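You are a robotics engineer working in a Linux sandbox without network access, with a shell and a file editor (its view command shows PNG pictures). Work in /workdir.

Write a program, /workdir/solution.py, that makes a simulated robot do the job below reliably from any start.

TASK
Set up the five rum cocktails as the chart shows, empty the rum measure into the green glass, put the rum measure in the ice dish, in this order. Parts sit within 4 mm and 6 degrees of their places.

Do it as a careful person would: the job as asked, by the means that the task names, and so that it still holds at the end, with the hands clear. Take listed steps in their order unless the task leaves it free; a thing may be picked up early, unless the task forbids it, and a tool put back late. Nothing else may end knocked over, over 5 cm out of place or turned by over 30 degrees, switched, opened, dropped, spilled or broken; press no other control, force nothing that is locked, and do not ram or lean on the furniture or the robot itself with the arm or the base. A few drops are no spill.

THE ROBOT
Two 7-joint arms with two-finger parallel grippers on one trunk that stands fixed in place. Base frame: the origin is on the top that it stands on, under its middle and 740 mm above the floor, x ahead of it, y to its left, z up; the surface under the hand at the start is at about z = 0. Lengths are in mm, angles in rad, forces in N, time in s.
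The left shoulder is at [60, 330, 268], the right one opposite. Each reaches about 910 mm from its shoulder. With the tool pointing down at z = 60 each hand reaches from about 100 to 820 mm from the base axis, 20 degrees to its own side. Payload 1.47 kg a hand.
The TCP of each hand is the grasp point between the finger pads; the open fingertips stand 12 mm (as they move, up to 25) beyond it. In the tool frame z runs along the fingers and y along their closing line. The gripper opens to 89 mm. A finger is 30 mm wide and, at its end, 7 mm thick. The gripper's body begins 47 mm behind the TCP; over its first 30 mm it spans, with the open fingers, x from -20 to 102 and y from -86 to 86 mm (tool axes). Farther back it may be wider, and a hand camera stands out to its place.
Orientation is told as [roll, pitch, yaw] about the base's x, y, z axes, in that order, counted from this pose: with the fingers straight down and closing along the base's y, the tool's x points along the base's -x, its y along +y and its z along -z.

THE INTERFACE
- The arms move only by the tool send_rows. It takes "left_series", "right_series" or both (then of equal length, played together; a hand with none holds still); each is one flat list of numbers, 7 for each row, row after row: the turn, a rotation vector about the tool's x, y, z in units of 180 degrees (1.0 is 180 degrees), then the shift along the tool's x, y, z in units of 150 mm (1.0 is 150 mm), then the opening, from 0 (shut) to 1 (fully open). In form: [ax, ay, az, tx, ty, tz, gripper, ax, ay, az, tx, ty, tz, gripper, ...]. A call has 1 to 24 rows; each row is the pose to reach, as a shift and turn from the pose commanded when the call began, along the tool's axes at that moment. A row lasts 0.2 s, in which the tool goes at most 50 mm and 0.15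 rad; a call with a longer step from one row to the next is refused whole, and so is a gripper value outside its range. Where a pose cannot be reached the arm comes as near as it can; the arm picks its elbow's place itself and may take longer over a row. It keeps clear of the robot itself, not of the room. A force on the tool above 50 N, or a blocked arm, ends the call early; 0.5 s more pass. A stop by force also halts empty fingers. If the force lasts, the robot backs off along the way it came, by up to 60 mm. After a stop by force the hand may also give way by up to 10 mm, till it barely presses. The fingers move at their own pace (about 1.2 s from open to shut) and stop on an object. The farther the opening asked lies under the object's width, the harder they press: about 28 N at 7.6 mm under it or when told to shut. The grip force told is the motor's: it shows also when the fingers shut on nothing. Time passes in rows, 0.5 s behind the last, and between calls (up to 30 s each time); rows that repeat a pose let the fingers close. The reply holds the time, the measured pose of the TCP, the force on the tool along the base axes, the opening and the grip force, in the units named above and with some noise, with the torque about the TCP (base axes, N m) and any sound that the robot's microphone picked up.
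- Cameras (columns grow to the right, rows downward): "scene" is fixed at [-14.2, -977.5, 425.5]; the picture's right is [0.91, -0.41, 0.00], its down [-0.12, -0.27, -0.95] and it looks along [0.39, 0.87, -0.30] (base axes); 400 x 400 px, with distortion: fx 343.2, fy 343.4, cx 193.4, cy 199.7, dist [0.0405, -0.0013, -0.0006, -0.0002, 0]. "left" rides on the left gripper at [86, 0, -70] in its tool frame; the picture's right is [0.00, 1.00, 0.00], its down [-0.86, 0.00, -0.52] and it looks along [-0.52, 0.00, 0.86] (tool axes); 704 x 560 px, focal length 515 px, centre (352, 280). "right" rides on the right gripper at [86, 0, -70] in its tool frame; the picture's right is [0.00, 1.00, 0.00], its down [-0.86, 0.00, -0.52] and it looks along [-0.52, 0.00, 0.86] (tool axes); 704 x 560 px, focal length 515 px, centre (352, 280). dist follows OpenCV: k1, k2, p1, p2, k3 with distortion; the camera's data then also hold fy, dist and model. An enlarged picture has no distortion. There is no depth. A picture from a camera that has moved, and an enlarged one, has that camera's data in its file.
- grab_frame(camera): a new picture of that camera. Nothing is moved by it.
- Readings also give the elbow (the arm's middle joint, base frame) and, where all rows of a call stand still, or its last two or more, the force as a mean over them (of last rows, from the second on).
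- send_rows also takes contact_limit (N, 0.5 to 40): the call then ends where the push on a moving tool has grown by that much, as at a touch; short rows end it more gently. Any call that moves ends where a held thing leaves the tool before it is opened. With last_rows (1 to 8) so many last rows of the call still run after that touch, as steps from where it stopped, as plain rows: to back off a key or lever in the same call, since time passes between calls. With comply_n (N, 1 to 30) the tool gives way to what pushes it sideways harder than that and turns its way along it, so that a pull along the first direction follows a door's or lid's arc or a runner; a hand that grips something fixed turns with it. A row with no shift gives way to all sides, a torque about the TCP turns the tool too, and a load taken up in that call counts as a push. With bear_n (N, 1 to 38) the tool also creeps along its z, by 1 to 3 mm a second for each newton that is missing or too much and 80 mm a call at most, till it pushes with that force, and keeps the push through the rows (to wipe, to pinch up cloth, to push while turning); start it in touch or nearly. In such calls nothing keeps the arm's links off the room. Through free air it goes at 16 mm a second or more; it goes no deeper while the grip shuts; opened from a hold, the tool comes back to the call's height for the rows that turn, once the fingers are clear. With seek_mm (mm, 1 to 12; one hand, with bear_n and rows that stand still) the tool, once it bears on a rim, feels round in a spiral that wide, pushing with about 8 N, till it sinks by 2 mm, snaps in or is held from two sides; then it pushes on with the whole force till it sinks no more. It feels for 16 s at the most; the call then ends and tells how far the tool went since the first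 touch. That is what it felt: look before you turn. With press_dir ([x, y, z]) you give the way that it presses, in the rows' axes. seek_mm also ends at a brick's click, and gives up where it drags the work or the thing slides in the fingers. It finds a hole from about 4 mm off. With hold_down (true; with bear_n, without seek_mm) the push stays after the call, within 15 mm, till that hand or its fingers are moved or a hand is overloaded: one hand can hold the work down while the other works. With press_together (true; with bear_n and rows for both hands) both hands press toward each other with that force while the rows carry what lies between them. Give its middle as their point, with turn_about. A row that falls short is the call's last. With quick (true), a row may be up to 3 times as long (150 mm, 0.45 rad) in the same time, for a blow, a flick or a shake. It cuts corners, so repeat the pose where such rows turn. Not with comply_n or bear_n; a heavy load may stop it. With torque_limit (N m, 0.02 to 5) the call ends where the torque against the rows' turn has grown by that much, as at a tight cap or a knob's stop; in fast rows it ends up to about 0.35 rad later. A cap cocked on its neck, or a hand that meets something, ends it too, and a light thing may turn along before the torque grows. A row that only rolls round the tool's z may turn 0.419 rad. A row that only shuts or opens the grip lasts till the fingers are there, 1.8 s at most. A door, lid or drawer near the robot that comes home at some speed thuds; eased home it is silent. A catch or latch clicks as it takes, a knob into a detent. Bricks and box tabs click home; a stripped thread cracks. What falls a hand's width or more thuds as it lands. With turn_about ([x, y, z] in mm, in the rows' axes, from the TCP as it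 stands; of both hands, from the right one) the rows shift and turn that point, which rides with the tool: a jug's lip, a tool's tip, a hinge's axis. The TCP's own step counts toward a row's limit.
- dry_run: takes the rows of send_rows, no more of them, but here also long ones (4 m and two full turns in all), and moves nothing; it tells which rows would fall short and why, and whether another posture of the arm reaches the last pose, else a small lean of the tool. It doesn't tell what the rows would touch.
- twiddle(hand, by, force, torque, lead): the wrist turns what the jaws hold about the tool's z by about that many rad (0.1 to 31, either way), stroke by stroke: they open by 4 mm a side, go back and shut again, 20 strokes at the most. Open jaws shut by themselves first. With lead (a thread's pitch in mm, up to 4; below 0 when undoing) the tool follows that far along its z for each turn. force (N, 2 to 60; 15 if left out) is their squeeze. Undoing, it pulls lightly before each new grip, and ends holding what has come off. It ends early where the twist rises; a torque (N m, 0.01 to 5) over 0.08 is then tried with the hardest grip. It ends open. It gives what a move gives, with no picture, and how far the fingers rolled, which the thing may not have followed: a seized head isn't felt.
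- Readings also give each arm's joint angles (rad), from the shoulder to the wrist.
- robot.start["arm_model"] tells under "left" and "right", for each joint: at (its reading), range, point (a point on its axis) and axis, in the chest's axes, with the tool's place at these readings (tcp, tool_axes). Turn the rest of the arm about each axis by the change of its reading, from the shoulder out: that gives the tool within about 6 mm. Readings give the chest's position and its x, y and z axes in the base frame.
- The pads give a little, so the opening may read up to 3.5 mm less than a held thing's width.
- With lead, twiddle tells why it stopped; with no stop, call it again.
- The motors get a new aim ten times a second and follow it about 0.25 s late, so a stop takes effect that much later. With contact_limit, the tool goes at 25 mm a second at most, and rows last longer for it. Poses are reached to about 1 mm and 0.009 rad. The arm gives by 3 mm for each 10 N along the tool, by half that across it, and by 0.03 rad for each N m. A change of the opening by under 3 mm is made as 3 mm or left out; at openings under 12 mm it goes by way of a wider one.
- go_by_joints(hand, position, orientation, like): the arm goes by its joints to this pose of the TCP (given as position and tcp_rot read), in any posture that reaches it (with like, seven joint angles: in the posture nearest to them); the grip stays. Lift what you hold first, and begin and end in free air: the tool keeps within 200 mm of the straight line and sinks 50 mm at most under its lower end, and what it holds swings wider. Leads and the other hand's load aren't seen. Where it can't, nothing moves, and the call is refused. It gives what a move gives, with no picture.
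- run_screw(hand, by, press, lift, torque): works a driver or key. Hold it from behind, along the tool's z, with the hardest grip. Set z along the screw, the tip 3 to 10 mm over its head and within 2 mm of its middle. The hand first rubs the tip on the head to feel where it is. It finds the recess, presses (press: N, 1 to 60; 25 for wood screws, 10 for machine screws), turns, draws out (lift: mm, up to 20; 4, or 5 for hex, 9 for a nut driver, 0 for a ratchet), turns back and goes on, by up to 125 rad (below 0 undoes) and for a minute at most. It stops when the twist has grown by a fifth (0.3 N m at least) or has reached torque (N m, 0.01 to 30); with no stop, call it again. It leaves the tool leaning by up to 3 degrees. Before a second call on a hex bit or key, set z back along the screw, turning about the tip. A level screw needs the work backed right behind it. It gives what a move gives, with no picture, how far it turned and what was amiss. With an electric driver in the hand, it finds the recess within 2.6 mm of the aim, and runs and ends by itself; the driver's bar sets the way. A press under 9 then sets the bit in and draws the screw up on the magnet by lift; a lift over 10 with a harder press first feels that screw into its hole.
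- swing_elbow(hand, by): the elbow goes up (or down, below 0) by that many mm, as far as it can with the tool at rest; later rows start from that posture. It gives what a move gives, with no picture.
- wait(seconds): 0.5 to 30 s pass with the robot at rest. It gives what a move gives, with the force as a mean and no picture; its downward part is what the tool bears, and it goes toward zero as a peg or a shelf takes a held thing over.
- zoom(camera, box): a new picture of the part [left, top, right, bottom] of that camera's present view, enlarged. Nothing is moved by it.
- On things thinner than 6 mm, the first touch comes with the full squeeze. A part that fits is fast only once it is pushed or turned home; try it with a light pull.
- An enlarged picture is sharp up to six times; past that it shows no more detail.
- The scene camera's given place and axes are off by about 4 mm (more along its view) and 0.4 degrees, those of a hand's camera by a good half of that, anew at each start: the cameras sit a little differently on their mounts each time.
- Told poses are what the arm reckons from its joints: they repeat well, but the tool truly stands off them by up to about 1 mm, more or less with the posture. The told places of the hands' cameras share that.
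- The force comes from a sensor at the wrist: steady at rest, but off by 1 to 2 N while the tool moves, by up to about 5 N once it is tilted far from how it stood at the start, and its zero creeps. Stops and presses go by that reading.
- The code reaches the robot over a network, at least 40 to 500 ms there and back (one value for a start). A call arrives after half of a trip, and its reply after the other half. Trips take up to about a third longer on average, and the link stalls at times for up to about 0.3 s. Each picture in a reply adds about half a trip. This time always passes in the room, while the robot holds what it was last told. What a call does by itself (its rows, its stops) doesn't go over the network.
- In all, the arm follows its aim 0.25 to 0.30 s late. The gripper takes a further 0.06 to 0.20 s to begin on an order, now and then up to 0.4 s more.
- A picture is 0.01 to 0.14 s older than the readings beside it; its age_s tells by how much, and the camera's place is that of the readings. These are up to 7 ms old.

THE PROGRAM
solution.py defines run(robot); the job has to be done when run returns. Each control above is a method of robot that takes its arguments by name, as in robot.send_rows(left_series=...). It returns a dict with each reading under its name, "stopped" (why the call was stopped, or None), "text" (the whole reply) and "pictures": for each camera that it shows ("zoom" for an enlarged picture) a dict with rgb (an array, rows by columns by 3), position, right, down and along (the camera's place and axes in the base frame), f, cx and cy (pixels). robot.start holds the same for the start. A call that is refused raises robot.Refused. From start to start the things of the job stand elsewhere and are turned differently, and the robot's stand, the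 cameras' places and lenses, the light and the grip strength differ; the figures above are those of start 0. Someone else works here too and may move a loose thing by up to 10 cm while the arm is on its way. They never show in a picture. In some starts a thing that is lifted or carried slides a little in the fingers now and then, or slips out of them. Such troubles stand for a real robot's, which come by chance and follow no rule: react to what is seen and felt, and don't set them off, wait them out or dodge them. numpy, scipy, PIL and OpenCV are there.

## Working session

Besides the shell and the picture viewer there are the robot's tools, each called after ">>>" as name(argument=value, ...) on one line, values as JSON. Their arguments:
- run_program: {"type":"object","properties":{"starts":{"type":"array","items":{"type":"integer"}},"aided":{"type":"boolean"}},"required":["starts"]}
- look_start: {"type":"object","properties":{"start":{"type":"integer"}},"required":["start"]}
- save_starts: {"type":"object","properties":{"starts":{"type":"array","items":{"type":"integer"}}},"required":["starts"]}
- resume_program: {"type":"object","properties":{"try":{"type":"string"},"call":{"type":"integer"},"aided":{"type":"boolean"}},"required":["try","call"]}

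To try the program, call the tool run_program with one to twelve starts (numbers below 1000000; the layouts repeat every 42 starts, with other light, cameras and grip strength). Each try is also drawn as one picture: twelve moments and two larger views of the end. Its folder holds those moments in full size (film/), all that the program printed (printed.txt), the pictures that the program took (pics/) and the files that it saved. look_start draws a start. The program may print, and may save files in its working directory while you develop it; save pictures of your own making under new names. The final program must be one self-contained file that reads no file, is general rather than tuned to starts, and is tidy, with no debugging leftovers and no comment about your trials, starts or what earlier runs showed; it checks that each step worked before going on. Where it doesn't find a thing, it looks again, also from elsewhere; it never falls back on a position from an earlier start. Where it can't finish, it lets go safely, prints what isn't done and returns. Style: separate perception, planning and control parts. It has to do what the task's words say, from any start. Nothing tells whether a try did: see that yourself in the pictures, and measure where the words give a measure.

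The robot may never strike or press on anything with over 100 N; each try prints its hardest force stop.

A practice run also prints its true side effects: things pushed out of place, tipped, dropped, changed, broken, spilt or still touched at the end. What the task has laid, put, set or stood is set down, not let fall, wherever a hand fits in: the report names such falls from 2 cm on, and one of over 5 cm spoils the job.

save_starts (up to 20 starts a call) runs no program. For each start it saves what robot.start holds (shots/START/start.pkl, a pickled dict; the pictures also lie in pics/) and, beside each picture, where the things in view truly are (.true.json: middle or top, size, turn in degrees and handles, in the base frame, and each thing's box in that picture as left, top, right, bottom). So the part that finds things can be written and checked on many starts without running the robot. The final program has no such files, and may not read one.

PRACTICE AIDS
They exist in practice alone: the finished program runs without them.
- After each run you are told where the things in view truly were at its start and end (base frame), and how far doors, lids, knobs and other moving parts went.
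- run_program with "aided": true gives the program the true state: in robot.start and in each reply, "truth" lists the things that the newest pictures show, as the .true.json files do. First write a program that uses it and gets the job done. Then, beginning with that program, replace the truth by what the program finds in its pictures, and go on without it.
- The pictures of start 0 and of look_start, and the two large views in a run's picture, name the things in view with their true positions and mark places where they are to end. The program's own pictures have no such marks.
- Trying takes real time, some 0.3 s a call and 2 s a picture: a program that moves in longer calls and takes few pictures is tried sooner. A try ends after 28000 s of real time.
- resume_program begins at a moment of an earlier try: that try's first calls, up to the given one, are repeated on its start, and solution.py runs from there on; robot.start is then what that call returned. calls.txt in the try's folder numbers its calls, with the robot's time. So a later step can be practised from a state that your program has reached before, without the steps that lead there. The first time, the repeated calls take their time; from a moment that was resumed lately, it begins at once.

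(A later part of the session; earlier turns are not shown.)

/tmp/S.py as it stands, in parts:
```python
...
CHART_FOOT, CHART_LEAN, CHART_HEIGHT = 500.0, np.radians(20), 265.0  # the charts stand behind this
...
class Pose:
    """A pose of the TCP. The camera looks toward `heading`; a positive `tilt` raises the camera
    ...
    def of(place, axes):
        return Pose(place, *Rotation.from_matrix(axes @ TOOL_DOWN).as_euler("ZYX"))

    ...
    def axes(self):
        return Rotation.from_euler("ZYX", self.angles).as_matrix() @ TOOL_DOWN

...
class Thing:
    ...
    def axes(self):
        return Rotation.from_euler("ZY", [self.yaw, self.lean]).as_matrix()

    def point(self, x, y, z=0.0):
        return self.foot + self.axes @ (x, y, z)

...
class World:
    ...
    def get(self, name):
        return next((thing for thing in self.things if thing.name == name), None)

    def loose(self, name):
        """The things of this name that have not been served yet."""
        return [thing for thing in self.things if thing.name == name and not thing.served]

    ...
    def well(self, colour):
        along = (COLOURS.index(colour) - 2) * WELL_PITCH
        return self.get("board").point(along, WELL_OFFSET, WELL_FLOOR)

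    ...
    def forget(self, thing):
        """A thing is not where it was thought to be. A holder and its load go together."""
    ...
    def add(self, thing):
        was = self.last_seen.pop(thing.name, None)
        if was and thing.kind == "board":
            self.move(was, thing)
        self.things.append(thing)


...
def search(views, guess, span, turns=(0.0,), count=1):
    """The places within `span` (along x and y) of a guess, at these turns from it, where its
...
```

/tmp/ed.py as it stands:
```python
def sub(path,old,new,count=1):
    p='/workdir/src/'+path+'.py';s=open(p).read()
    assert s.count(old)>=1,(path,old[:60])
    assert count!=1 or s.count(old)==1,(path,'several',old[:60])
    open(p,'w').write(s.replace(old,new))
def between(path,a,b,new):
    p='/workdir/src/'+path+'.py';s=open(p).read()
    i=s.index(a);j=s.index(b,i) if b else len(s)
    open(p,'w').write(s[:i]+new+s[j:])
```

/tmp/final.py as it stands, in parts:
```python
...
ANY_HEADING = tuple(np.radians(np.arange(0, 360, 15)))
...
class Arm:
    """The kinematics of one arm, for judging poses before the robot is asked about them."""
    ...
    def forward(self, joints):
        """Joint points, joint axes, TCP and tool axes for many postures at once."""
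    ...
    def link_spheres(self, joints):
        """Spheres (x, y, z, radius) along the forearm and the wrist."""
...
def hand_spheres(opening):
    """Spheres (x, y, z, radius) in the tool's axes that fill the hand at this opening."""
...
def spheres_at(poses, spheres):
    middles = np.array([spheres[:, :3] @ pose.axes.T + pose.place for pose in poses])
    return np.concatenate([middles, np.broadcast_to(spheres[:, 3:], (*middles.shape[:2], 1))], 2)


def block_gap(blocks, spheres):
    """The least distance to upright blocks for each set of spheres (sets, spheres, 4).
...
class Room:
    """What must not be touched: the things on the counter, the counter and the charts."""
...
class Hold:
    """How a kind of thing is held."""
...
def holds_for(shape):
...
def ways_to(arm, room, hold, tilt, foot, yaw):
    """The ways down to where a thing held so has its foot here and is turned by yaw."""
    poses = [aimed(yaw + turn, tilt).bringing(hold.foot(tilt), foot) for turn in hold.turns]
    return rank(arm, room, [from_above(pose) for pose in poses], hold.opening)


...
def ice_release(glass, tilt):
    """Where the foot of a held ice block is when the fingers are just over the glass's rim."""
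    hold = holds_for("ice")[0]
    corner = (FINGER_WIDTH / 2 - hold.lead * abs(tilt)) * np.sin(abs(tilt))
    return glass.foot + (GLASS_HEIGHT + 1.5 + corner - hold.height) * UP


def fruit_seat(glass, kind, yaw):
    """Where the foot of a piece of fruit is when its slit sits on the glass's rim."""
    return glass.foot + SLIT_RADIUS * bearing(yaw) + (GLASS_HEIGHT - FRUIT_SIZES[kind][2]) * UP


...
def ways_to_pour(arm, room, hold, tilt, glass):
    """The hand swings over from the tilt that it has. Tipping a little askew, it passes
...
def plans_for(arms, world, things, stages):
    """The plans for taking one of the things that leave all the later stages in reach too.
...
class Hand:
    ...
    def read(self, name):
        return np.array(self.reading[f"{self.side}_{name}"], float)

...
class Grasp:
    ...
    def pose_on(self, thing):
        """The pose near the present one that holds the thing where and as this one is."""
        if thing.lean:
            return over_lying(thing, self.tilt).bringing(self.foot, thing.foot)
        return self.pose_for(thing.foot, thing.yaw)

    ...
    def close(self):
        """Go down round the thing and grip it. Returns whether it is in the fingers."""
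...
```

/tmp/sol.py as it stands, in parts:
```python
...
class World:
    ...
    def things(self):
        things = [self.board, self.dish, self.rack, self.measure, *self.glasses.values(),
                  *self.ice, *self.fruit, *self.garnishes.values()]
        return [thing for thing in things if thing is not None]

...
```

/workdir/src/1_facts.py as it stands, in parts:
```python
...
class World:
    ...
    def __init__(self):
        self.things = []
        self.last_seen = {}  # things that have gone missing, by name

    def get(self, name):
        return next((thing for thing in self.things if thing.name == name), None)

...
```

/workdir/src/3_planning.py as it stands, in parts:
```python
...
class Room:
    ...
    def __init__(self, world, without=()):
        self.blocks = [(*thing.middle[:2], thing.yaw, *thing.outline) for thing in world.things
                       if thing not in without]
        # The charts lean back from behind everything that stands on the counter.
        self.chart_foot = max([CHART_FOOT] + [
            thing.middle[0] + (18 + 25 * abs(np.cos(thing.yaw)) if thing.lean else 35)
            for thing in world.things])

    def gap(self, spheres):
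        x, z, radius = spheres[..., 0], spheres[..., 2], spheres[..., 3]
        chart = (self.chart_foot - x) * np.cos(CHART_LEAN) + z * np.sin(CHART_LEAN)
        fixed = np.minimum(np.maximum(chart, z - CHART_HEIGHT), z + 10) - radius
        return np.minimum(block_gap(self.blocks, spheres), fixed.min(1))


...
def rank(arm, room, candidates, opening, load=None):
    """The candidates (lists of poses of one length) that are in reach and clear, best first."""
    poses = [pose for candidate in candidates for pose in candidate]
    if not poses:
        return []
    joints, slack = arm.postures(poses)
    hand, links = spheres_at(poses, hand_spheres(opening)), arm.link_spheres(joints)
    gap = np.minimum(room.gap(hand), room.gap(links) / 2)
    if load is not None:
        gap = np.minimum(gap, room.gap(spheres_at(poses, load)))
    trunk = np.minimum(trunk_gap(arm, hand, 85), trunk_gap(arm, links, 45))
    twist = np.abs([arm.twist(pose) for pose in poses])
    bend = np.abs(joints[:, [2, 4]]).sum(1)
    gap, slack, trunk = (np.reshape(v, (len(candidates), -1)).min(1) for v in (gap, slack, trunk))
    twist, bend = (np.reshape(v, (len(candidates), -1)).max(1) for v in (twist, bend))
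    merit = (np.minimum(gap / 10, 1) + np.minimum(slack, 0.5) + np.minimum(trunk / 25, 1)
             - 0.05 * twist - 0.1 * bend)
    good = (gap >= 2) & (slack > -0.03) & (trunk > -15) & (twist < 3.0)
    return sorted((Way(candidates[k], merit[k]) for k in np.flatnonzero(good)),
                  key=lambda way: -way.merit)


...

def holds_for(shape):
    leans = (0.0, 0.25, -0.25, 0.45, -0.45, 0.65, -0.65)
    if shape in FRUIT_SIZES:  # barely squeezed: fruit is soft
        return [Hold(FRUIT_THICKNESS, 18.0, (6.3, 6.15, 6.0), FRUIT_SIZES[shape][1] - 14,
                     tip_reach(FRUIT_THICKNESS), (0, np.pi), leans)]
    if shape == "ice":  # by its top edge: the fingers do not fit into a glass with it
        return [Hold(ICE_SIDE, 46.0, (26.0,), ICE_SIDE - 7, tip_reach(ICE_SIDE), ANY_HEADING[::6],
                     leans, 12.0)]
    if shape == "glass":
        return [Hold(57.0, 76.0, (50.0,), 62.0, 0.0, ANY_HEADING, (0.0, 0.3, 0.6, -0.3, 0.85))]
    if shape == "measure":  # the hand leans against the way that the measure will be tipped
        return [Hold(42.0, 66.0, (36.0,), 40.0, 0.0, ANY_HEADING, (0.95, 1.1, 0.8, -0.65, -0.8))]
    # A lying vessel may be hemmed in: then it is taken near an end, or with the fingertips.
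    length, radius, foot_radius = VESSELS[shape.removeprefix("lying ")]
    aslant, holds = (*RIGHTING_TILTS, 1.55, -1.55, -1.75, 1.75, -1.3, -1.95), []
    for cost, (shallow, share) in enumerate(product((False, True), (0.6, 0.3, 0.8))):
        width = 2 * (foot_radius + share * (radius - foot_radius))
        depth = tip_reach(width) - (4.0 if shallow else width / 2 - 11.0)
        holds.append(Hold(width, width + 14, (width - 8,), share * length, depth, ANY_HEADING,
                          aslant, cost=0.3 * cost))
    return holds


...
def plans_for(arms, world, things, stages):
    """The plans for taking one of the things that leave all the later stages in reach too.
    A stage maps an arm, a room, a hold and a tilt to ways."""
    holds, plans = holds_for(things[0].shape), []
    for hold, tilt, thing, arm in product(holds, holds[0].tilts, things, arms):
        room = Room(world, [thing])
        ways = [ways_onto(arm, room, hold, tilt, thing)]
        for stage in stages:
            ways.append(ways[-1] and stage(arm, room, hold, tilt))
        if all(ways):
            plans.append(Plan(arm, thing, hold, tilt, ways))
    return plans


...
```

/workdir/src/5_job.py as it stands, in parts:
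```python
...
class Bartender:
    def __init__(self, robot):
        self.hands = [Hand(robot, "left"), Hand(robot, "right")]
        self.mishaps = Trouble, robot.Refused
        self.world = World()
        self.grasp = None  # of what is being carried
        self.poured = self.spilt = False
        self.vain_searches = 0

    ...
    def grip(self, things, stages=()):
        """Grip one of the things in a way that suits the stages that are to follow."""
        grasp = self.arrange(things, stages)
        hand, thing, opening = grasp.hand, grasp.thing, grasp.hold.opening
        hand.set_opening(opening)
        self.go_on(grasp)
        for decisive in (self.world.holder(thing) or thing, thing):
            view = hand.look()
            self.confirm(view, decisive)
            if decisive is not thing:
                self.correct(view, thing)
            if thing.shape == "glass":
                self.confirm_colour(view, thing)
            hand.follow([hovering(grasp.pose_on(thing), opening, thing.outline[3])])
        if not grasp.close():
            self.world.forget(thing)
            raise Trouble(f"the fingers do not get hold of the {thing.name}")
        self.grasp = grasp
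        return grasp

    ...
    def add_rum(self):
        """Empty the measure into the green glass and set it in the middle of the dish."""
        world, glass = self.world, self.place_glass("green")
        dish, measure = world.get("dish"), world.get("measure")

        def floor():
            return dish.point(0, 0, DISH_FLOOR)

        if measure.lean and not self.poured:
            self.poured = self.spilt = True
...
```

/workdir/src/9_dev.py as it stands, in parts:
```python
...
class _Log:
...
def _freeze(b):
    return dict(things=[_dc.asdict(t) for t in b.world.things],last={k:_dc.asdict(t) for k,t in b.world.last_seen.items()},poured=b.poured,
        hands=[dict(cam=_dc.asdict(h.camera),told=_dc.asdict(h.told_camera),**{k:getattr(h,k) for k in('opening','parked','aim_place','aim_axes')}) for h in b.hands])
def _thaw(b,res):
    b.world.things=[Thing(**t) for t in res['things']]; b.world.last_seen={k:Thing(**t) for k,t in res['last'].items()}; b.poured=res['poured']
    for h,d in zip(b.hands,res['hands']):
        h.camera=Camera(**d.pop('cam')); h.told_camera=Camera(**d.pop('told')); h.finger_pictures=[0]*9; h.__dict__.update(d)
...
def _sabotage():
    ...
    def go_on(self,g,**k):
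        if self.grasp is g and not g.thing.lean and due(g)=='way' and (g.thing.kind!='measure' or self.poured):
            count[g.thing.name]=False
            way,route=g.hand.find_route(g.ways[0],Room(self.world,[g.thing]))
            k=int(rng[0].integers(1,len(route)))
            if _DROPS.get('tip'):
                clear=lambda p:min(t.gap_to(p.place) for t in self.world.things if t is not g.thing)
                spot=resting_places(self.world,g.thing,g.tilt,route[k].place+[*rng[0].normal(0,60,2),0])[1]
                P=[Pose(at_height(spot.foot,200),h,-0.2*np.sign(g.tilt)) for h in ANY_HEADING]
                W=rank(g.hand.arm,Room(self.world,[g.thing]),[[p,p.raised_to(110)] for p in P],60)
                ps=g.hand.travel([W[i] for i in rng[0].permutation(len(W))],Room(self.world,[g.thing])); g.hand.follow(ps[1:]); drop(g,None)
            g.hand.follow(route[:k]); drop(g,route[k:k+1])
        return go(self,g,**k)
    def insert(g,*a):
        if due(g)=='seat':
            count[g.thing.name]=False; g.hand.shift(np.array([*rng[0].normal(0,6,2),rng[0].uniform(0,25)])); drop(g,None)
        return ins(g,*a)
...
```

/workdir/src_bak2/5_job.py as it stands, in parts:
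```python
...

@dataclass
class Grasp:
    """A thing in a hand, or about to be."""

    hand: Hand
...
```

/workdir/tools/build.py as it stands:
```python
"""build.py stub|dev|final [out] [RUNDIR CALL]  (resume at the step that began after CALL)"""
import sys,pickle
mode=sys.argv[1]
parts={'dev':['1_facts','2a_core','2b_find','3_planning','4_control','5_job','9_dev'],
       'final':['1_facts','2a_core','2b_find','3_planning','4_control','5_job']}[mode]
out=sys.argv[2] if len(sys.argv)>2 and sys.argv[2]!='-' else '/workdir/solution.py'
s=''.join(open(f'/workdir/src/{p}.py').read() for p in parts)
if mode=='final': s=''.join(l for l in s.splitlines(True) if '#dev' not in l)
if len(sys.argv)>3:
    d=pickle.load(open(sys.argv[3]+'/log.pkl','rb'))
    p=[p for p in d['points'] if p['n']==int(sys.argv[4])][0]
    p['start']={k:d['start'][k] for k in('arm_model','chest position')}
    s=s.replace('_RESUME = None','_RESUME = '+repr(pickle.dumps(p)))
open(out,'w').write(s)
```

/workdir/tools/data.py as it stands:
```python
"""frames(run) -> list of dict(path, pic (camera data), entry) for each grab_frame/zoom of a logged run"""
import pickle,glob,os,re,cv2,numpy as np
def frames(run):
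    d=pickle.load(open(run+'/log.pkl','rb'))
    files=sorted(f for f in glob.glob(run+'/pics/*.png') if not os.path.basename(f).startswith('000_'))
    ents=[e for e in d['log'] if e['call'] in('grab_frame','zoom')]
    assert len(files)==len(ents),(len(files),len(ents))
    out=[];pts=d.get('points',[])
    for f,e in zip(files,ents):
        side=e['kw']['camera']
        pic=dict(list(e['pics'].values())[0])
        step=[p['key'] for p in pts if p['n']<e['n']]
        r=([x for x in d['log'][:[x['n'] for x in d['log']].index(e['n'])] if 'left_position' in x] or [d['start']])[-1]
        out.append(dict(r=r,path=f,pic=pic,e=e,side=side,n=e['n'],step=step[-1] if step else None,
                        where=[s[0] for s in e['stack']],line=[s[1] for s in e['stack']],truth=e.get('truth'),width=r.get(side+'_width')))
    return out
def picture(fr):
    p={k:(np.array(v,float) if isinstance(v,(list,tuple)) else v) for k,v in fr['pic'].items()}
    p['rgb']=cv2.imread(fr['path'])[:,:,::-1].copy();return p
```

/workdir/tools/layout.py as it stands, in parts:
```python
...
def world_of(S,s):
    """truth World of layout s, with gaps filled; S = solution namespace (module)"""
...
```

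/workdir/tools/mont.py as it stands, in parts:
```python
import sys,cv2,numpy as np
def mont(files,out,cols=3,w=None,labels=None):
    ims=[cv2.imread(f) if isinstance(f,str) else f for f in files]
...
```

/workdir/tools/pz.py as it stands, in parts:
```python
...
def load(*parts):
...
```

View /tmp/o.png

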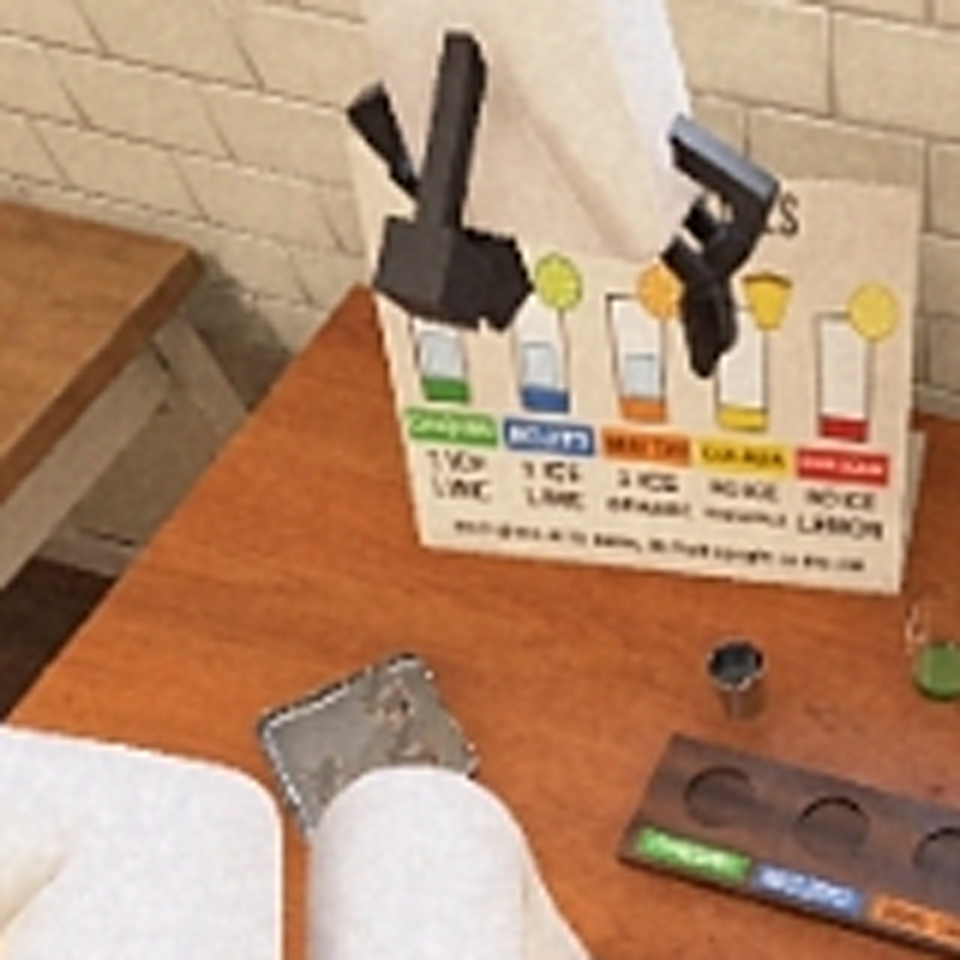

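```bash
cd /workdir && python3 - <<'E'
import json,numpy as np,cv2,sys,pickle
sys.path.insert(0,'tools')
from pz import *
np.set_printoptions(precision=1,suppress=True)
c=json.load(open('runs/044_start59/pics/000_scene.json'))
K=np.array([[c['f'],0,c['cx']],[0,c['fy'],c['cy']],[0,0,1]])
def g(u,v,z=0):
    p=cv2.undistortPoints(np.array([[[40+u/6,60+v/6]]]),K,np.array(c['dist']))[0,0]
    r=p[0]*np.array(c['right'])+p[1]*np.array(c['down'])+np.array(c['along']);e=np.array(c['position'])
    return e+r*(z-e[2])/r[2]
print(g(422,545),g(898,592),g(742,705), g(920,188,265))
S=load('1_facts','2a_core','2b_find','3_planning')
d=pickle.load(open('runs/044_start59/log.pkl','rb'))
arm=S.Arm(d['start']['arm_model']['left'],np.array(d['start']['chest position']))
for e in d['log']:
    if e['n'] in(301,316,372,386):
        J=np.array([e['left_joint angles']]);P=arm.forward(J)
        pose=S.Pose.of(P[2][0],P[3][0])
        H=S.spheres_at([pose],S.hand_spheres(66))[0]
        print(e['n'],'cam',H[0],H[1],'back',H[2],H[3],'\n',P[0][0][3:])
E
```

```text
[449.7 640.5   0. ] [522.5 226.    0. ] [373.7 313.3   0. ] [664.6 248.9 265. ]
301 cam [453.5 541.6  43.4  19. ] [449.8 539.4  83.7   9. ] back [460.8 545.6 176.9  42. ] [488.8 561.5 208.3  48. ] 
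 [[196.8 457.3 499.7]
 [451.2 553.2 277.4]
 [451.2 553.2 277.4]
 [441.9 534.8 155.9]]
316 cam [455.7 543.5  45.8  19. ] [451.8 541.4  86.2   9. ] back [462.4 547.9 179.4  42. ] [490.3 564.  210.8  48. ] 
 [[229.5 397.9 503.1]
 [459.6 542.2 280.4]
 [459.6 542.2 280.4]
 [443.7 537.1 158.3]]
372 cam [454.7 542.9  37.1  19. ] [450.9 540.9  77.5   9. ] back [461.7 547.5 170.7  42. ] [489.7 563.6 202.   48. ] 
 [[237.6 391.3 498.8]
 [460.4 540.  271.6]
 [460.4 540.  271.6]
 [442.9 536.7 149.7]]
386 cam [453.1 542.4  32.7  19. ] [449.3 540.3  73.1   9. ] back [460.2 546.7 166.2  42. ] [488.2 562.9 197.6  48. ] 
 [[239.5 390.6 497.6]
 [459.1 539.  267.2]
 [459.1 539.  267.2]
 [441.5 535.9 145.2]]
```

```bash
cd /workdir && cat > /tmp/ch.py <<'E'
import pickle,glob,json,re,numpy as np
C={}
def take(s,T):
    for x in T or []:
        if x['name'] in('recipe chart','leaflet') and 'centre' in x: C.setdefault((s%42,x['name']),set()).add((*x['centre'][:2],x['yaw']))
for f in glob.glob('/workdir/shots/*/pics/*.true.json'): take(int(f.split('/')[3]),json.load(open(f))['things'])
for f in glob.glob('/workdir/runs/*/log.pkl'):
    s=int(re.search(r'start(\d+)',f)[1])
    try: d=pickle.load(open(f,'rb'))
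    except Exception: continue
    take(s,d['start'].get('truth'))
    for e in d['log']: take(s,e.get('truth'))
pickle.dump(C,open('/tmp/charts.pkl','wb'))
for k in sorted(C):
    x,y,a=sorted(C[k])[0];a=np.radians(a)
    u=np.array([np.cos(a),np.sin(a)]);n=np.array([u[1],-u[0]])
    ends=[np.array([x,y])+96.5*n+s*210*u for s in(-1,1)]
    print(k,len(C[k]),sorted(C[k])[0],[e.round().tolist() for e in ends])
E
python3 /tmp/ch.py
```

```text
(0, 'leaflet') 1 (663.0, -346.0, -91.0) [[570.0, -134.0], [563.0, -554.0]]
(0, 'recipe chart') 1 (660.0, 192.0, -89.0) [[560.0, 400.0], [567.0, -20.0]]
(1, 'leaflet') 1 (644.0, -202.0, -91.0) [[551.0, 10.0], [544.0, -410.0]]
(1, 'recipe chart') 1 (639.0, 332.0, -90.0) [[542.0, 542.0], [542.0, 122.0]]
(2, 'leaflet') 1 (650.0, -296.0, -92.0) [[561.0, -83.0], [546.0, -503.0]]
(2, 'recipe chart') 1 (648.0, 178.0, -91.0) [[555.0, 390.0], [548.0, -30.0]]
(4, 'leaflet') 1 (662.0, -206.0, -89.0) [[562.0, 2.0], [569.0, -418.0]]
(4, 'recipe chart') 1 (644.0, 238.0, -86.0) [[533.0, 441.0], [562.0, 22.0]]
(5, 'leaflet') 1 (634.0, -543.0, -88.0) [[530.0, -336.0], [545.0, -756.0]]
(5, 'recipe chart') 1 (643.0, 4.0, -96.0) [[569.0, 223.0], [525.0, -195.0]]
(6, 'leaflet') 1 (642.0, 96.0, -89.0) [[542.0, 304.0], [549.0, -116.0]]
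(6, 'recipe chart') 1 (653.0, 564.0, -89.0) [[553.0, 772.0], [560.0, 352.0]]
(7, 'leaflet') 1 (648.0, -399.0, -88.0) [[544.0, -192.0], [559.0, -612.0]]
(7, 'recipe chart') 1 (662.0, 134.0, -90.0) [[566.0, 344.0], [566.0, -76.0]]
(8, 'leaflet') 1 (602.0, -203.0, -87.0) [[495.0, 2.0], [517.0, -418.0]]
(8, 'recipe chart') 1 (598.0, 351.0, -87.0) [[491.0, 556.0], [513.0, 136.0]]
(9, 'leaflet') 1 (659.0, -135.0, -88.0) [[555.0, 72.0], [570.0, -348.0]]
(9, 'recipe chart') 1 (655.0, 357.0, -90.0) [[558.0, 567.0], [558.0, 147.0]]
(10, 'leaflet') 1 (662.0, -245.0, -89.0) [[562.0, -37.0], [569.0, -457.0]]
(10, 'recipe chart') 1 (636.0, 229.0, -88.0) [[532.0, 436.0], [547.0, 16.0]]
(11, 'recipe chart') 1 (663.0, 341.0, -90.0) [[566.0, 551.0], [566.0, 131.0]]
(12, 'leaflet') 1 (643.0, -291.0, -84.0) [[525.0, -92.0], [569.0, -510.0]]
(12, 'recipe chart') 1 (659.0, 216.0, -89.0) [[559.0, 424.0], [566.0, 4.0]]
(14, 'leaflet') 1 (608.0, -261.0, -89.0) [[508.0, -53.0], [515.0, -473.0]]
(14, 'recipe chart') 1 (606.0, 224.0, -90.0) [[510.0, 434.0], [510.0, 14.0]]
(16, 'leaflet') 1 (604.0, -304.0, -92.0) [[515.0, -91.0], [500.0, -511.0]]
(16, 'recipe chart') 1 (601.0, 222.0, -94.0) [[519.0, 438.0], [490.0, 19.0]]
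(18, 'leaflet') 1 (657.0, -101.0, -92.0) [[568.0, 112.0], [553.0, -308.0]]
(18, 'recipe chart') 1 (643.0, 351.0, -90.0) [[546.0, 561.0], [546.0, 141.0]]
(19, 'leaflet') 1 (656.0, -320.0, -89.0) [[556.0, -112.0], [563.0, -532.0]]
(19, 'recipe chart') 1 (643.0, 127.0, -91.0) [[550.0, 339.0], [543.0, -81.0]]
(20, 'leaflet') 1 (654.0, -304.0, -91.0) [[561.0, -92.0], [554.0, -512.0]]
(20, 'recipe chart') 1 (661.0, 171.0, -91.0) [[568.0, 383.0], [561.0, -37.0]]
(21, 'leaflet') 1 (603.0, -190.0, -92.0) [[514.0, 23.0], [499.0, -397.0]]
(21, 'recipe chart') 1 (600.0, 291.0, -90.0) [[504.0, 501.0], [504.0, 81.0]]
(22, 'leaflet') 1 (657.0, -192.0, -90.0) [[560.0, 18.0], [560.0, -402.0]]
(22, 'recipe chart') 1 (651.0, 295.0, -91.0) [[558.0, 507.0], [551.0, 87.0]]
(23, 'leaflet') 1 (648.0, -318.0, -88.0) [[544.0, -111.0], [559.0, -531.0]]
(23, 'recipe chart') 1 (640.0, 203.0, -89.0) [[540.0, 411.0], [547.0, -9.0]]
(25, 'leaflet') 1 (655.0, -190.0, -89.0) [[555.0, 18.0], [562.0, -402.0]]
(25, 'recipe chart') 1 (652.0, 253.0, -91.0) [[559.0, 465.0], [552.0, 45.0]]
(27, 'leaflet') 1 (599.0, -452.0, -86.0) [[488.0, -249.0], [517.0, -668.0]]
(27, 'recipe chart') 1 (641.0, 112.0, -92.0) [[552.0, 325.0], [537.0, -95.0]]
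(29, 'leaflet') 1 (584.0, -54.0, -94.0) [[502.0, 162.0], [473.0, -257.0]]
(29, 'recipe chart') 1 (644.0, 467.0, -90.0) [[548.0, 677.0], [548.0, 257.0]]
(30, 'leaflet') 1 (637.0, -39.0, -87.0) [[530.0, 166.0], [552.0, -254.0]]
(30, 'recipe chart') 1 (649.0, 404.0, -92.0) [[560.0, 617.0], [545.0, 197.0]]
(31, 'leaflet') 1 (657.0, -359.0, -87.0) [[550.0, -154.0], [572.0, -574.0]]
(31, 'recipe chart') 1 (645.0, 141.0, -89.0) [[545.0, 349.0], [552.0, -71.0]]
(34, 'leaflet') 1 (658.0, -330.0, -88.0) [[554.0, -123.0], [569.0, -543.0]]
(34, 'recipe chart') 1 (644.0, 122.0, -92.0) [[555.0, 335.0], [540.0, -85.0]]
(35, 'leaflet') 1 (661.0, -314.0, -91.0) [[568.0, -102.0], [561.0, -522.0]]
(35, 'recipe chart') 1 (654.0, 189.0, -93.0) [[569.0, 404.0], [547.0, -16.0]]
(37, 'leaflet') 1 (639.0, -288.0, -97.0) [[569.0, -68.0], [518.0, -485.0]]
(37, 'recipe chart') 1 (641.0, 298.0, -91.0) [[548.0, 510.0], [541.0, 90.0]]
(39, 'recipe chart') 1 (637.0, 322.0, -87.0) [[530.0, 527.0], [552.0, 107.0]]
(40, 'leaflet') 1 (660.0, -351.0, -92.0) [[571.0, -138.0], [556.0, -558.0]]
(40, 'recipe chart') 1 (649.0, 160.0, -90.0) [[552.0, 370.0], [552.0, -50.0]]
```

```bash
cd /workdir && cat > /tmp/ch2.py <<'E'
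import pickle,glob,re,sys,numpy as np
sys.path.insert(0,'/workdir/tools')
from pz import *
from scipy.spatial.transform import Rotation as R
S=load('1_facts','2a_core','2b_find','3_planning')
C={k:sorted(v)[0] for k,v in pickle.load(open('/tmp/charts.pkl','rb')).items()}
C[17,'recipe chart']=(581,450,-80)
def gap(c,sp):
    x,y,a=c;a=np.radians(a);u=np.array([np.cos(a),np.sin(a)]);n=np.array([u[1],-u[0]])
    d=sp[...,:2]-[x,y];al=np.abs(d@u)-210;fr=np.abs(d@n);z=sp[...,2]
    face=(fr-96.5)*np.cos(.349)+z*np.sin(.349);g=np.maximum(face,z-265)
    return np.where((al>0)&(g>0),np.hypot(al,g),np.maximum(al,g))-sp[...,3]
for pre in sys.argv[1:]:
  for f in sorted(glob.glob(f'/workdir/runs/{pre}*/log.pkl')):
    s=int(re.search(r'start(\d+)',f)[1]);d=pickle.load(open(f,'rb'));cs=[C[k] for k in C if k[0]==s%42]
    if not cs: continue
    best=(999,)
    for side in('left','right'):
        arm=S.Arm(d['start']['arm_model'][side],np.array(d['start']['chest position']))
        E=[e for e in d['log'] if side+'_joint angles' in e]
        J=np.array([e[side+'_joint angles'] for e in E]);P=arm.forward(J)
        H=np.array([S.spheres_at([S.Pose.of(p,a)],S.hand_spheres(e[side+'_width']))[0] for p,a,e in zip(P[2],P[3],E)])
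        sp=np.concatenate([H,arm.link_spheres(J)],1)
        g=np.min([gap(c,sp) for c in cs],0);i,j=np.unravel_index(g.argmin(),g.shape)
        if g[i,j]<best[0]: best=(round(g[i,j]),side,E[i]['n'],int(j),[x[0] for x in E[i]['stack']][-5:-2])
    print(f.split('/')[3],len(cs),*best)
E
python3 /tmp/ch2.py 038 039 04
```

```text
038_start12 2 58 right 102 0 ['take', 'grip', 'close']
038_start19 2 32 right 460 6 ['take', 'grip', 'close']
038_start20 2 23 right 347 15 ['take', 'grip', 'close']
038_start29 2 7 left 102 15 ['take', 'grip', 'close']
038_start37 2 32 left 157 4 ['close', 'lower', 'shift']
038_start39 1 47 right 42 30 ['take', 'grip', 'close']
038_start40 2 58 left 264 4 ['take', 'grip', 'close']
039_start19 2 32 right 460 6 ['take', 'grip', 'close']
040_start12 2 76 right 471 6 ['take', 'grip', 'close']
041_start18 2 33 left 455 4 ['close', 'lower', 'shift']
041_start31 2 52 left 104 4 ['take', 'grip', 'close']
041_start42 2 32 left 74 4 ['close', 'lower', 'shift']
041_start43 2 30 left 89 0 ['close', 'lower', 'shift']
041_start44 2 66 left 102 6 ['close', 'lower', 'shift']
041_start46 2 27 right 42 19 ['take', 'grip', 'close']
041_start47 2 48 right 166 21 ['close', 'lower', 'shift']
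043_start48 2 36 left 432 6 ['close', 'lower', 'shift']
043_start49 2 28 right 441 6 ['take', 'grip', 'close']
043_start50 2 18 left 505 15 ['take', 'grip', 'close']
043_start51 2 41 right 100 19 ['close', 'lower', 'shift']
043_start52 2 36 right 164 0 ['take', 'grip', 'close']
043_start53 1 26 left 422 21 ['close', 'lower', 'shift']
043_start54 2 57 left 117 0 ['close', 'lower', 'shift']
043_start56 2 18 right 43 0 ['take', 'grip', 'close']
044_start58 2 31 left 256 3 ['take', 'grip', 'close']
044_start59 1 -4 left 386 3 ['close', 'lower', 'shift']
044_start60 2 24 left 257 30 ['take', 'grip', 'close']
044_start61 2 23 left 220 21 ['close', 'lower', 'shift']
044_start62 2 26 right 41 0 ['close', 'lower', 'shift']
044_start63 2 21 left 220 15 ['close', 'lower', 'shift']
```

```bash
cd /workdir && python3 - <<'E'
import sys; sys.path.insert(0,'/tmp')
from ed import *
sub('1_facts','''        self.last_seen = {}  # things that have gone missing, by name
''','''        self.last_seen = {}  # things that have gone missing, by name
        self.failed_grips = []  # their poses; something unknown may be in the way there
        self.measure_empty = False
''')
sub('3_planning','''        # The charts lean back from behind everything that stands on the counter.
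''','''        self.failed_grips = world.failed_grips
        # The charts lean back from behind everything that stands on the counter.
''')
between('3_planning','''    def gap(self, spheres):
''','''

@dataclass
class Way''','''    def chart_gap(self, spheres):
        x, z, radius = spheres[..., 0], spheres[..., 2], spheres[..., 3]
        face = (self.chart_foot - x) * np.cos(CHART_LEAN) + z * np.sin(CHART_LEAN)
        return (np.maximum(face, z - CHART_HEIGHT) - radius).min(1)

    def gap(self, spheres):
        counter = (spheres[..., 2] - spheres[..., 3]).min(1) + 10
        return np.min([block_gap(self.blocks, spheres), self.chart_gap(spheres), counter], 0)

    def doubt(self, pose, chart_gap):
        """What speaks against a pose that seems clear: a chart that stands askew comes nearer
        than the others, and a grip that has failed may fail again."""
        failures = sum(np.linalg.norm(pose.place - other.place) < 25
                       and np.trace(pose.axes.T @ other.axes) > 2.6 for other in self.failed_grips)
        return 0.3 * max(1 - chart_gap / 50, 0) + 0.7 * failures
''')
sub('3_planning','''    gap, slack, trunk = (np.reshape(v, (len(candidates), -1)).min(1) for v in (gap, slack, trunk))
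    twist, bend = (np.reshape(v, (len(candidates), -1)).max(1) for v in (twist, bend))
    merit = (np.minimum(gap / 10, 1) + np.minimum(slack, 0.5) + np.minimum(trunk / 25, 1)
             - 0.05 * twist - 0.1 * bend)
''','''    doubt = list(map(room.doubt, poses, room.chart_gap(np.concatenate([hand, links], 1))))
    gap, slack, trunk = np.reshape([gap, slack, trunk], (3, len(candidates), -1)).min(2)
    twist, bend, doubt = np.reshape([twist, bend, doubt], (3, len(candidates), -1)).max(2)
    merit = (np.minimum(gap / 10, 1) + np.minimum(slack, 0.5) + np.minimum(trunk / 25, 1)
             - 0.05 * twist - 0.1 * bend - doubt)
''')
sub('3_planning','def holds_for(shape):','def holds_for(shape, measure_empty=False):')
sub('3_planning','''    if shape == "measure":  # the hand leans against the way that the measure will be tipped
        return [Hold(42.0, 66.0, (36.0,), 40.0, 0.0, ANY_HEADING, (0.95, 1.1, 0.8, -0.65, -0.8))]
''','''    if shape == "measure":  # to pour, the hand leans against the way that it will tip
        tilts = (0.45, 0.15, 0.75, -0.7) if measure_empty else (0.95, 1.1, 0.8, -0.65, -0.8)
        return [Hold(42.0, 66.0, (36.0,), 40.0, 0.0, ANY_HEADING, tilts)]
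''')
sub('3_planning','holds_for(things[0].shape), []','holds_for(things[0].shape, world.measure_empty), []')
sub('5_job','self.poured = self.spilt = False','self.spilt = False')
sub('5_job','''        if not grasp.close():
            self.world.forget(thing)
''','''        if not grasp.close():
            self.world.failed_grips.append(grasp.pose_on(thing))
            self.world.forget(thing)
''')
sub('5_job','self.poured','world.measure_empty',count=0)
sub('9_dev','poured=b.poured','poured=b.world.measure_empty')
sub('9_dev',"b.poured=res['poured']","b.world.measure_empty=res['poured']")
sub('9_dev',"or self.poured)","or self.world.measure_empty)")
E
grep -n "measure_empty" src/5_job.py; ls tools; cat tools/layout.py; ls /tmp/*.py | head -80
```

```text
331:        if measure.lean and not world.measure_empty:
332:            world.measure_empty = self.spilt = True
334:        if not world.measure_empty or level_distance(measure.foot, floor()) > 10:
335:            stages = [] if world.measure_empty else [lambda *how: ways_to_pour(*how, glass)]
338:            if not world.measure_empty:
340:                world.measure_empty = True
base.py
build.py
data.py
exp.py
inhand.py
judge.py
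kinds.py
layout.py
lg.py
mont.py
pz.py
sum.py
vis.py
import pickle,numpy as np
def world_of(S,s):
    """truth World of layout s, with gaps filled; S = solution namespace (module)"""
    L=pickle.load(open('/workdir/layouts.pkl','rb'))[s%42]
    w=S.World(); fr=[]
    for t in L:
        n=t['name']
        if n=='dish': w.add(S.Thing('dish',np.array([*t['top'][:2],0.]),np.radians(t['yaw'])));continue
        if n in('recipe chart','leaflet','ice dish'): continue
        th=S.Thing({'tasting':'board','garnish':'rack','rum':'measure'}.get(n.split()[0],n.split()[0]),np.array([*t['centre'][:2],t['foot_top_z'][0]],float),np.radians(t['yaw']))
        if n.endswith('glass'): th.colour=th.kind;th.kind='glass';th.yaw=0;w.add(th)
        elif th.kind in S.FRUIT_SIZES: fr.append(th)
        elif th.kind!='rack':
            if th.kind=='measure': th.yaw=0
            w.add(th)
    o=[f for f in fr if f.kind=='orange'][0]
    r=S.Thing('rack',S.at_height(o.point(0,-68),0),o.yaw);w.add(r)
    for i,k in enumerate(['lime','pineapple','lime','lemon','orange']): w.add(S.Thing(k,r.point(0,34*(i-2),5),o.yaw))
    return w
/tmp/S.py
/tmp/an.py
/tmp/body.py
/tmp/c1.py
/tmp/ch.py
/tmp/ch2.py
/tmp/chk.py
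/tmp/chk2.py
/tmp/chk3.py
/tmp/chk4.py
/tmp/d1.py
/tmp/d2.py
/tmp/d3.py
/tmp/d4.py
/tmp/d5.py
/tmp/d6.py
/tmp/e1.py
/tmp/e2.py
/tmp/e3.py
/tmp/e4.py
/tmp/e5.py
/tmp/e6.py
/tmp/ed.py
/tmp/fin.py
/tmp/final.py
/tmp/fing.py
/tmp/h1.py
/tmp/h2.py
/tmp/i1.py
/tmp/i2.py
/tmp/i3.py
/tmp/i4.py
/tmp/i5.py
/tmp/i6.py
/tmp/k1.py
/tmp/k2.py
/tmp/l1.py
/tmp/l2.py
/tmp/l3.py
/tmp/l4.py
/tmp/m1.py
/tmp/m2.py
/tmp/m3.py
/tmp/m4.py
/tmp/m5.py
/tmp/m6.py
/tmp/p1.py
/tmp/p2.py
/tmp/p3.py
/tmp/q1.py
/tmp/q2.py
/tmp/q3.py
/tmp/q4.py
/tmp/r1.py
/tmp/r2.py
/tmp/r3.py
/tmp/r4.py
/tmp/s18.py
/tmp/s30.py
/tmp/s35.py
/tmp/sol.py
/tmp/t1.py
/tmp/t10.py
/tmp/t11.py
/tmp/t12.py
/tmp/t13.py
/tmp/t14.py
/tmp/t15.py
/tmp/t16.py
/tmp/t17.py
/tmp/t18.py
/tmp/t19.py
/tmp/t2.py
/tmp/t20.py
/tmp/t21.py
/tmp/t22.py
/tmp/t23.py
/tmp/t23b.py
/tmp/t3.py
/tmp/t4.py
```

```bash
cd /workdir && cat > /tmp/cmp.py <<'E'
import sys,types,pickle,numpy as np
sys.path.insert(0,'/workdir/tools')
from layout import world_of
def mod(d):
    S=types.ModuleType('S'+d);sys.modules[S.__name__]=S
    exec(''.join(open(f'/workdir/{d}/{p}.py').read() for p in('1_facts','2a_core','2b_find','3_planning')),S.__dict__);return S
def choices(S,s):
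    st=pickle.load(open(f'/workdir/shots/{s}/start.pkl','rb'))
    arms=[S.Arm(st['arm_model'][k],np.array(st['chest position'])) for k in('left','right')]
    w=world_of(S,s);out=[]
    def best(things,stages):
        P=S.plans_for(arms,w,things,stages)
        if not P: out.append((things[0].name,None));return None
        p=max(P,key=lambda p:p.merit)
        out.append((p.thing.name,'lr'[arms.index(p.arm)],p.tilt,[round(np.degrees(x[0].poses[-1].heading)) for x in p.ways],round(p.merit,2)));return p
    for c in S.COLOURS:
        g=w.get(c+' glass');best([g],[lambda *h:S.ways_to(*h,w.well(c),0)]);g.foot=w.well(c);g.served=True
    by=w.get('board').yaw
    for c,k,t in S.CHART:
        if t is not None and w.loose('ice'):
            g=w.get(c+' glass');p=best(w.loose('ice'),[lambda a,r,h,tl:S.ways_to(a,S.Room(w,[g]),h,tl,S.ice_release(g,tl),by+t)])
            if p: p.thing.foot=g.foot+[0,0,14.5];p.thing.served=True
    for c,k,t in S.CHART:
        g=w.get(c+' glass');y=by+S.FRUIT_BEARING
        p=best(w.loose(k),[lambda a,r,h,tl:S.ways_to(a,S.Room(w,[g]),h,tl,S.fruit_seat(g,k,y),y)])
        if p: p.thing.foot=S.fruit_seat(g,k,y);p.thing.yaw=y;p.thing.served=True
    m=w.get('measure');g=w.get('green glass');fl=w.get('dish').point(0,0,4)
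    best([m],[lambda *h:S.ways_to_pour(*h,g),lambda *h:S.ways_to(*h,fl,0)])
    w.measure_empty=True;m.foot=fl;best([m],[])
    return out
A,B=mod('src_bak6'),mod('src')
for s in range(int(sys.argv[1]),42,2):
    a,b=choices(A,s),choices(B,s)
    print(s,'| regrip',b[-1][1:3],b[-1][-1],'|',' ; '.join(f'{x[0]} {x[1:3]} {x[-1]} > {y[1:3]} {y[-1]}' for x,y in zip(a[:-1],b[:-1]) if x[1:3]!=y[1:3] or y[1] is None),flush=True)
E
(OMP_NUM_THREADS=1 python3 /tmp/cmp.py 0 > /tmp/c0.txt 2>&1 &) ; OMP_NUM_THREADS=1 timeout 560 python3 /tmp/cmp.py 1 > /tmp/c1.txt 2>&1; sleep 10; sort -n /tmp/c0.txt /tmp/c1.txt | cut -c1-330
```

```text
                        ~~~~^^^^^^^^^^^^^^^^^^^^^^^^^^^^^^^^^^^^^^^^^^^
        ~~~~~~~^^^^^
    P=S.plans_for(arms,w,things,stages)
    a,b=choices(A,s),choices(B,s)
    g=w.get(c+' glass');best([g],[lambda *h:S.ways_to(*h,w.well(c),0)]);g.foot=w.well(c);g.served=True
  File "/tmp/cmp.py", line 12, in best
  File "/tmp/cmp.py", line 17, in choices
  File "/tmp/cmp.py", line 33, in <module>
  File "<string>", line 1339, in plans_for
AttributeError: 'NoneType' object has no attribute 'shape'
Traceback (most recent call last):
```

```bash
cd /workdir && cat /tmp/c0.txt | cut -c1-300; echo; cat /tmp/c1.txt | tail -3; pgrep -fa cmp.py; python3 - <<'E'
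import pickle
L=pickle.load(open('/workdir/layouts.pkl','rb'))
for s in range(42):
    n=[t['name'] for t in L[s]]
    print(s,sum(x.endswith('glass') for x in n),sum('ice block' in x for x in n),'dish' in n,'rum measure' in n,end=' | ')
E
```

```text
    P=S.plans_for(arms,w,things,stages)
  File "<string>", line 1339, in plans_for
AttributeError: 'NoneType' object has no attribute 'shape'
0 5 3 True True | 1 4 3 True True | 2 5 3 True True | 3 5 3 True True | 4 5 3 True True | 5 5 2 True True | 6 5 3 True True | 7 5 3 True True | 8 5 3 True True | 9 5 3 True True | 10 5 3 True True | 11 5 3 True True | 12 5 3 True True | 13 5 3 True True | 14 5 3 True True | 15 5 3 True True | 16 5 3 True True | 17 5 3 True True | 18 5 3 True True | 19 4 0 False True | 20 5 2 True True | 21 5 3 True True | 22 5 2 False True | 23 5 3 True True | 24 5 3 True True | 25 5 3 False True | 26 5 3 True True | 27 5 2 False True | 28 5 3 True True | 29 3 3 True True | 30 5 2 True True | 31 5 3 True True | 32 5 3 True True | 33 5 3 True True | 34 5 3 True False | 35 5 0 False True | 36 5 3 True True | 37 5 3 False True | 38 5 3 True True | 39 5 3 True True | 40 5 3 True True | 41 5 3 True True | 
```

```bash
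cd /workdir && pkill -f cmp.py; sed -i 's/^for s in range(int(sys.argv\[1\]),42,2):/for s in [s for s in range(42) if s not in(1,19,22,25,27,29,34,35,37)][int(sys.argv[1])::2]:/' /tmp/cmp.py; (OMP_NUM_THREADS=1 timeout 550 python3 /tmp/cmp.py 0 > /tmp/c0.txt 2>&1 &) ; OMP_NUM_THREADS=1 timeout 550 python3 /tmp/cmp.py 1 > /tmp/c1.txt 2>&1; sleep 15; sort -n /tmp/c0.txt /tmp/c1.txt | cut -c1-330
```

```text
0 | regrip ('l', 0.45) 1.94 | 
2 | regrip ('l', -0.7) 1.81 | red glass ('l', 0.0) 2.3 > ('r', 0.0) 2.2
3 | regrip ('l', 0.45) 2.0 | 
4 | regrip ('r', 0.45) 2.05 | ice ('r', 0.25) 2.04 > ('r', -0.25) 1.86
5 | regrip ('r', 0.45) 2.04 | 
6 | regrip ('l', 0.45) 2.04 | 
7 | regrip ('r', 0.45) 2.07 | 
8 | regrip ('l', -0.7) 1.9 | 
9 | regrip ('l', 0.45) 1.92 | red glass ('l', 0.0) 2.24 > ('r', 0.0) 2.1
10 | regrip ('l', 0.45) 2.04 | 
11 | regrip ('l', 0.45) 1.92 | 
12 | regrip ('r', 0.45) 1.96 | 
13 | regrip ('l', 0.45) 2.04 | ice ('l', -0.25) 2.2 > ('l', 0.0) 2.17
14 | regrip ('r', 0.45) 2.05 | green glass ('r', 0.0) 2.26 > ('l', 0.0) 2.15 ; orange glass ('l', 0.0) 2.31 > ('r', 0.0) 2.28
15 | regrip ('r', 0.45) 2.06 | 
16 | regrip ('r', 0.45) 2.06 | 
17 | regrip ('l', 0.45) 2.03 | 
18 | regrip ('l', -0.7) 1.9 | measure ('l', -0.8) 1.58 > ('l', 0.8) 1.43
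20 | regrip ('l', -0.7) 1.88 | blue glass ('l', 0.0) 2.32 > ('r', 0.0) 2.3
21 | regrip ('l', -0.7) 1.89 | 
23 | regrip ('l', 0.45) 2.04 | green glass ('r', 0.0) 2.28 > ('l', 0.0) 2.26
24 | regrip ('r', 0.45) 1.97 | 
26 | regrip ('l', 0.45) 2.04 | yellow glass ('r', 0.0) 2.31 > ('l', 0.0) 2.31
28 | regrip ('r', 0.45) 1.95 | red glass ('l', 0.0) 2.28 > ('r', 0.0) 2.26
30 | regrip ('l', -0.7) 1.88 | 
31 | regrip ('r', 0.45) 1.91 | 
32 | regrip ('r', 0.45) 1.96 | 
33 | regrip ('r', 0.45) 2.05 | 
36 | regrip ('l', -0.7) 1.88 | blue glass ('l', 0.0) 2.25 > ('r', 0.0) 2.16
38 | regrip ('l', 0.45) 1.99 | 
39 | regrip ('l', 0.45) 1.92 | 
40 | regrip ('r', 0.45) 1.83 | 
```

```bash
cd /workdir && python3 tools/build.py dev && grep -n "^_DROPS\|^_ONLY\|^_RESUME" solution.py
```

```text
2163:_RESUME = None
2219:_DROPS = None
2220:_ONLY = None
```

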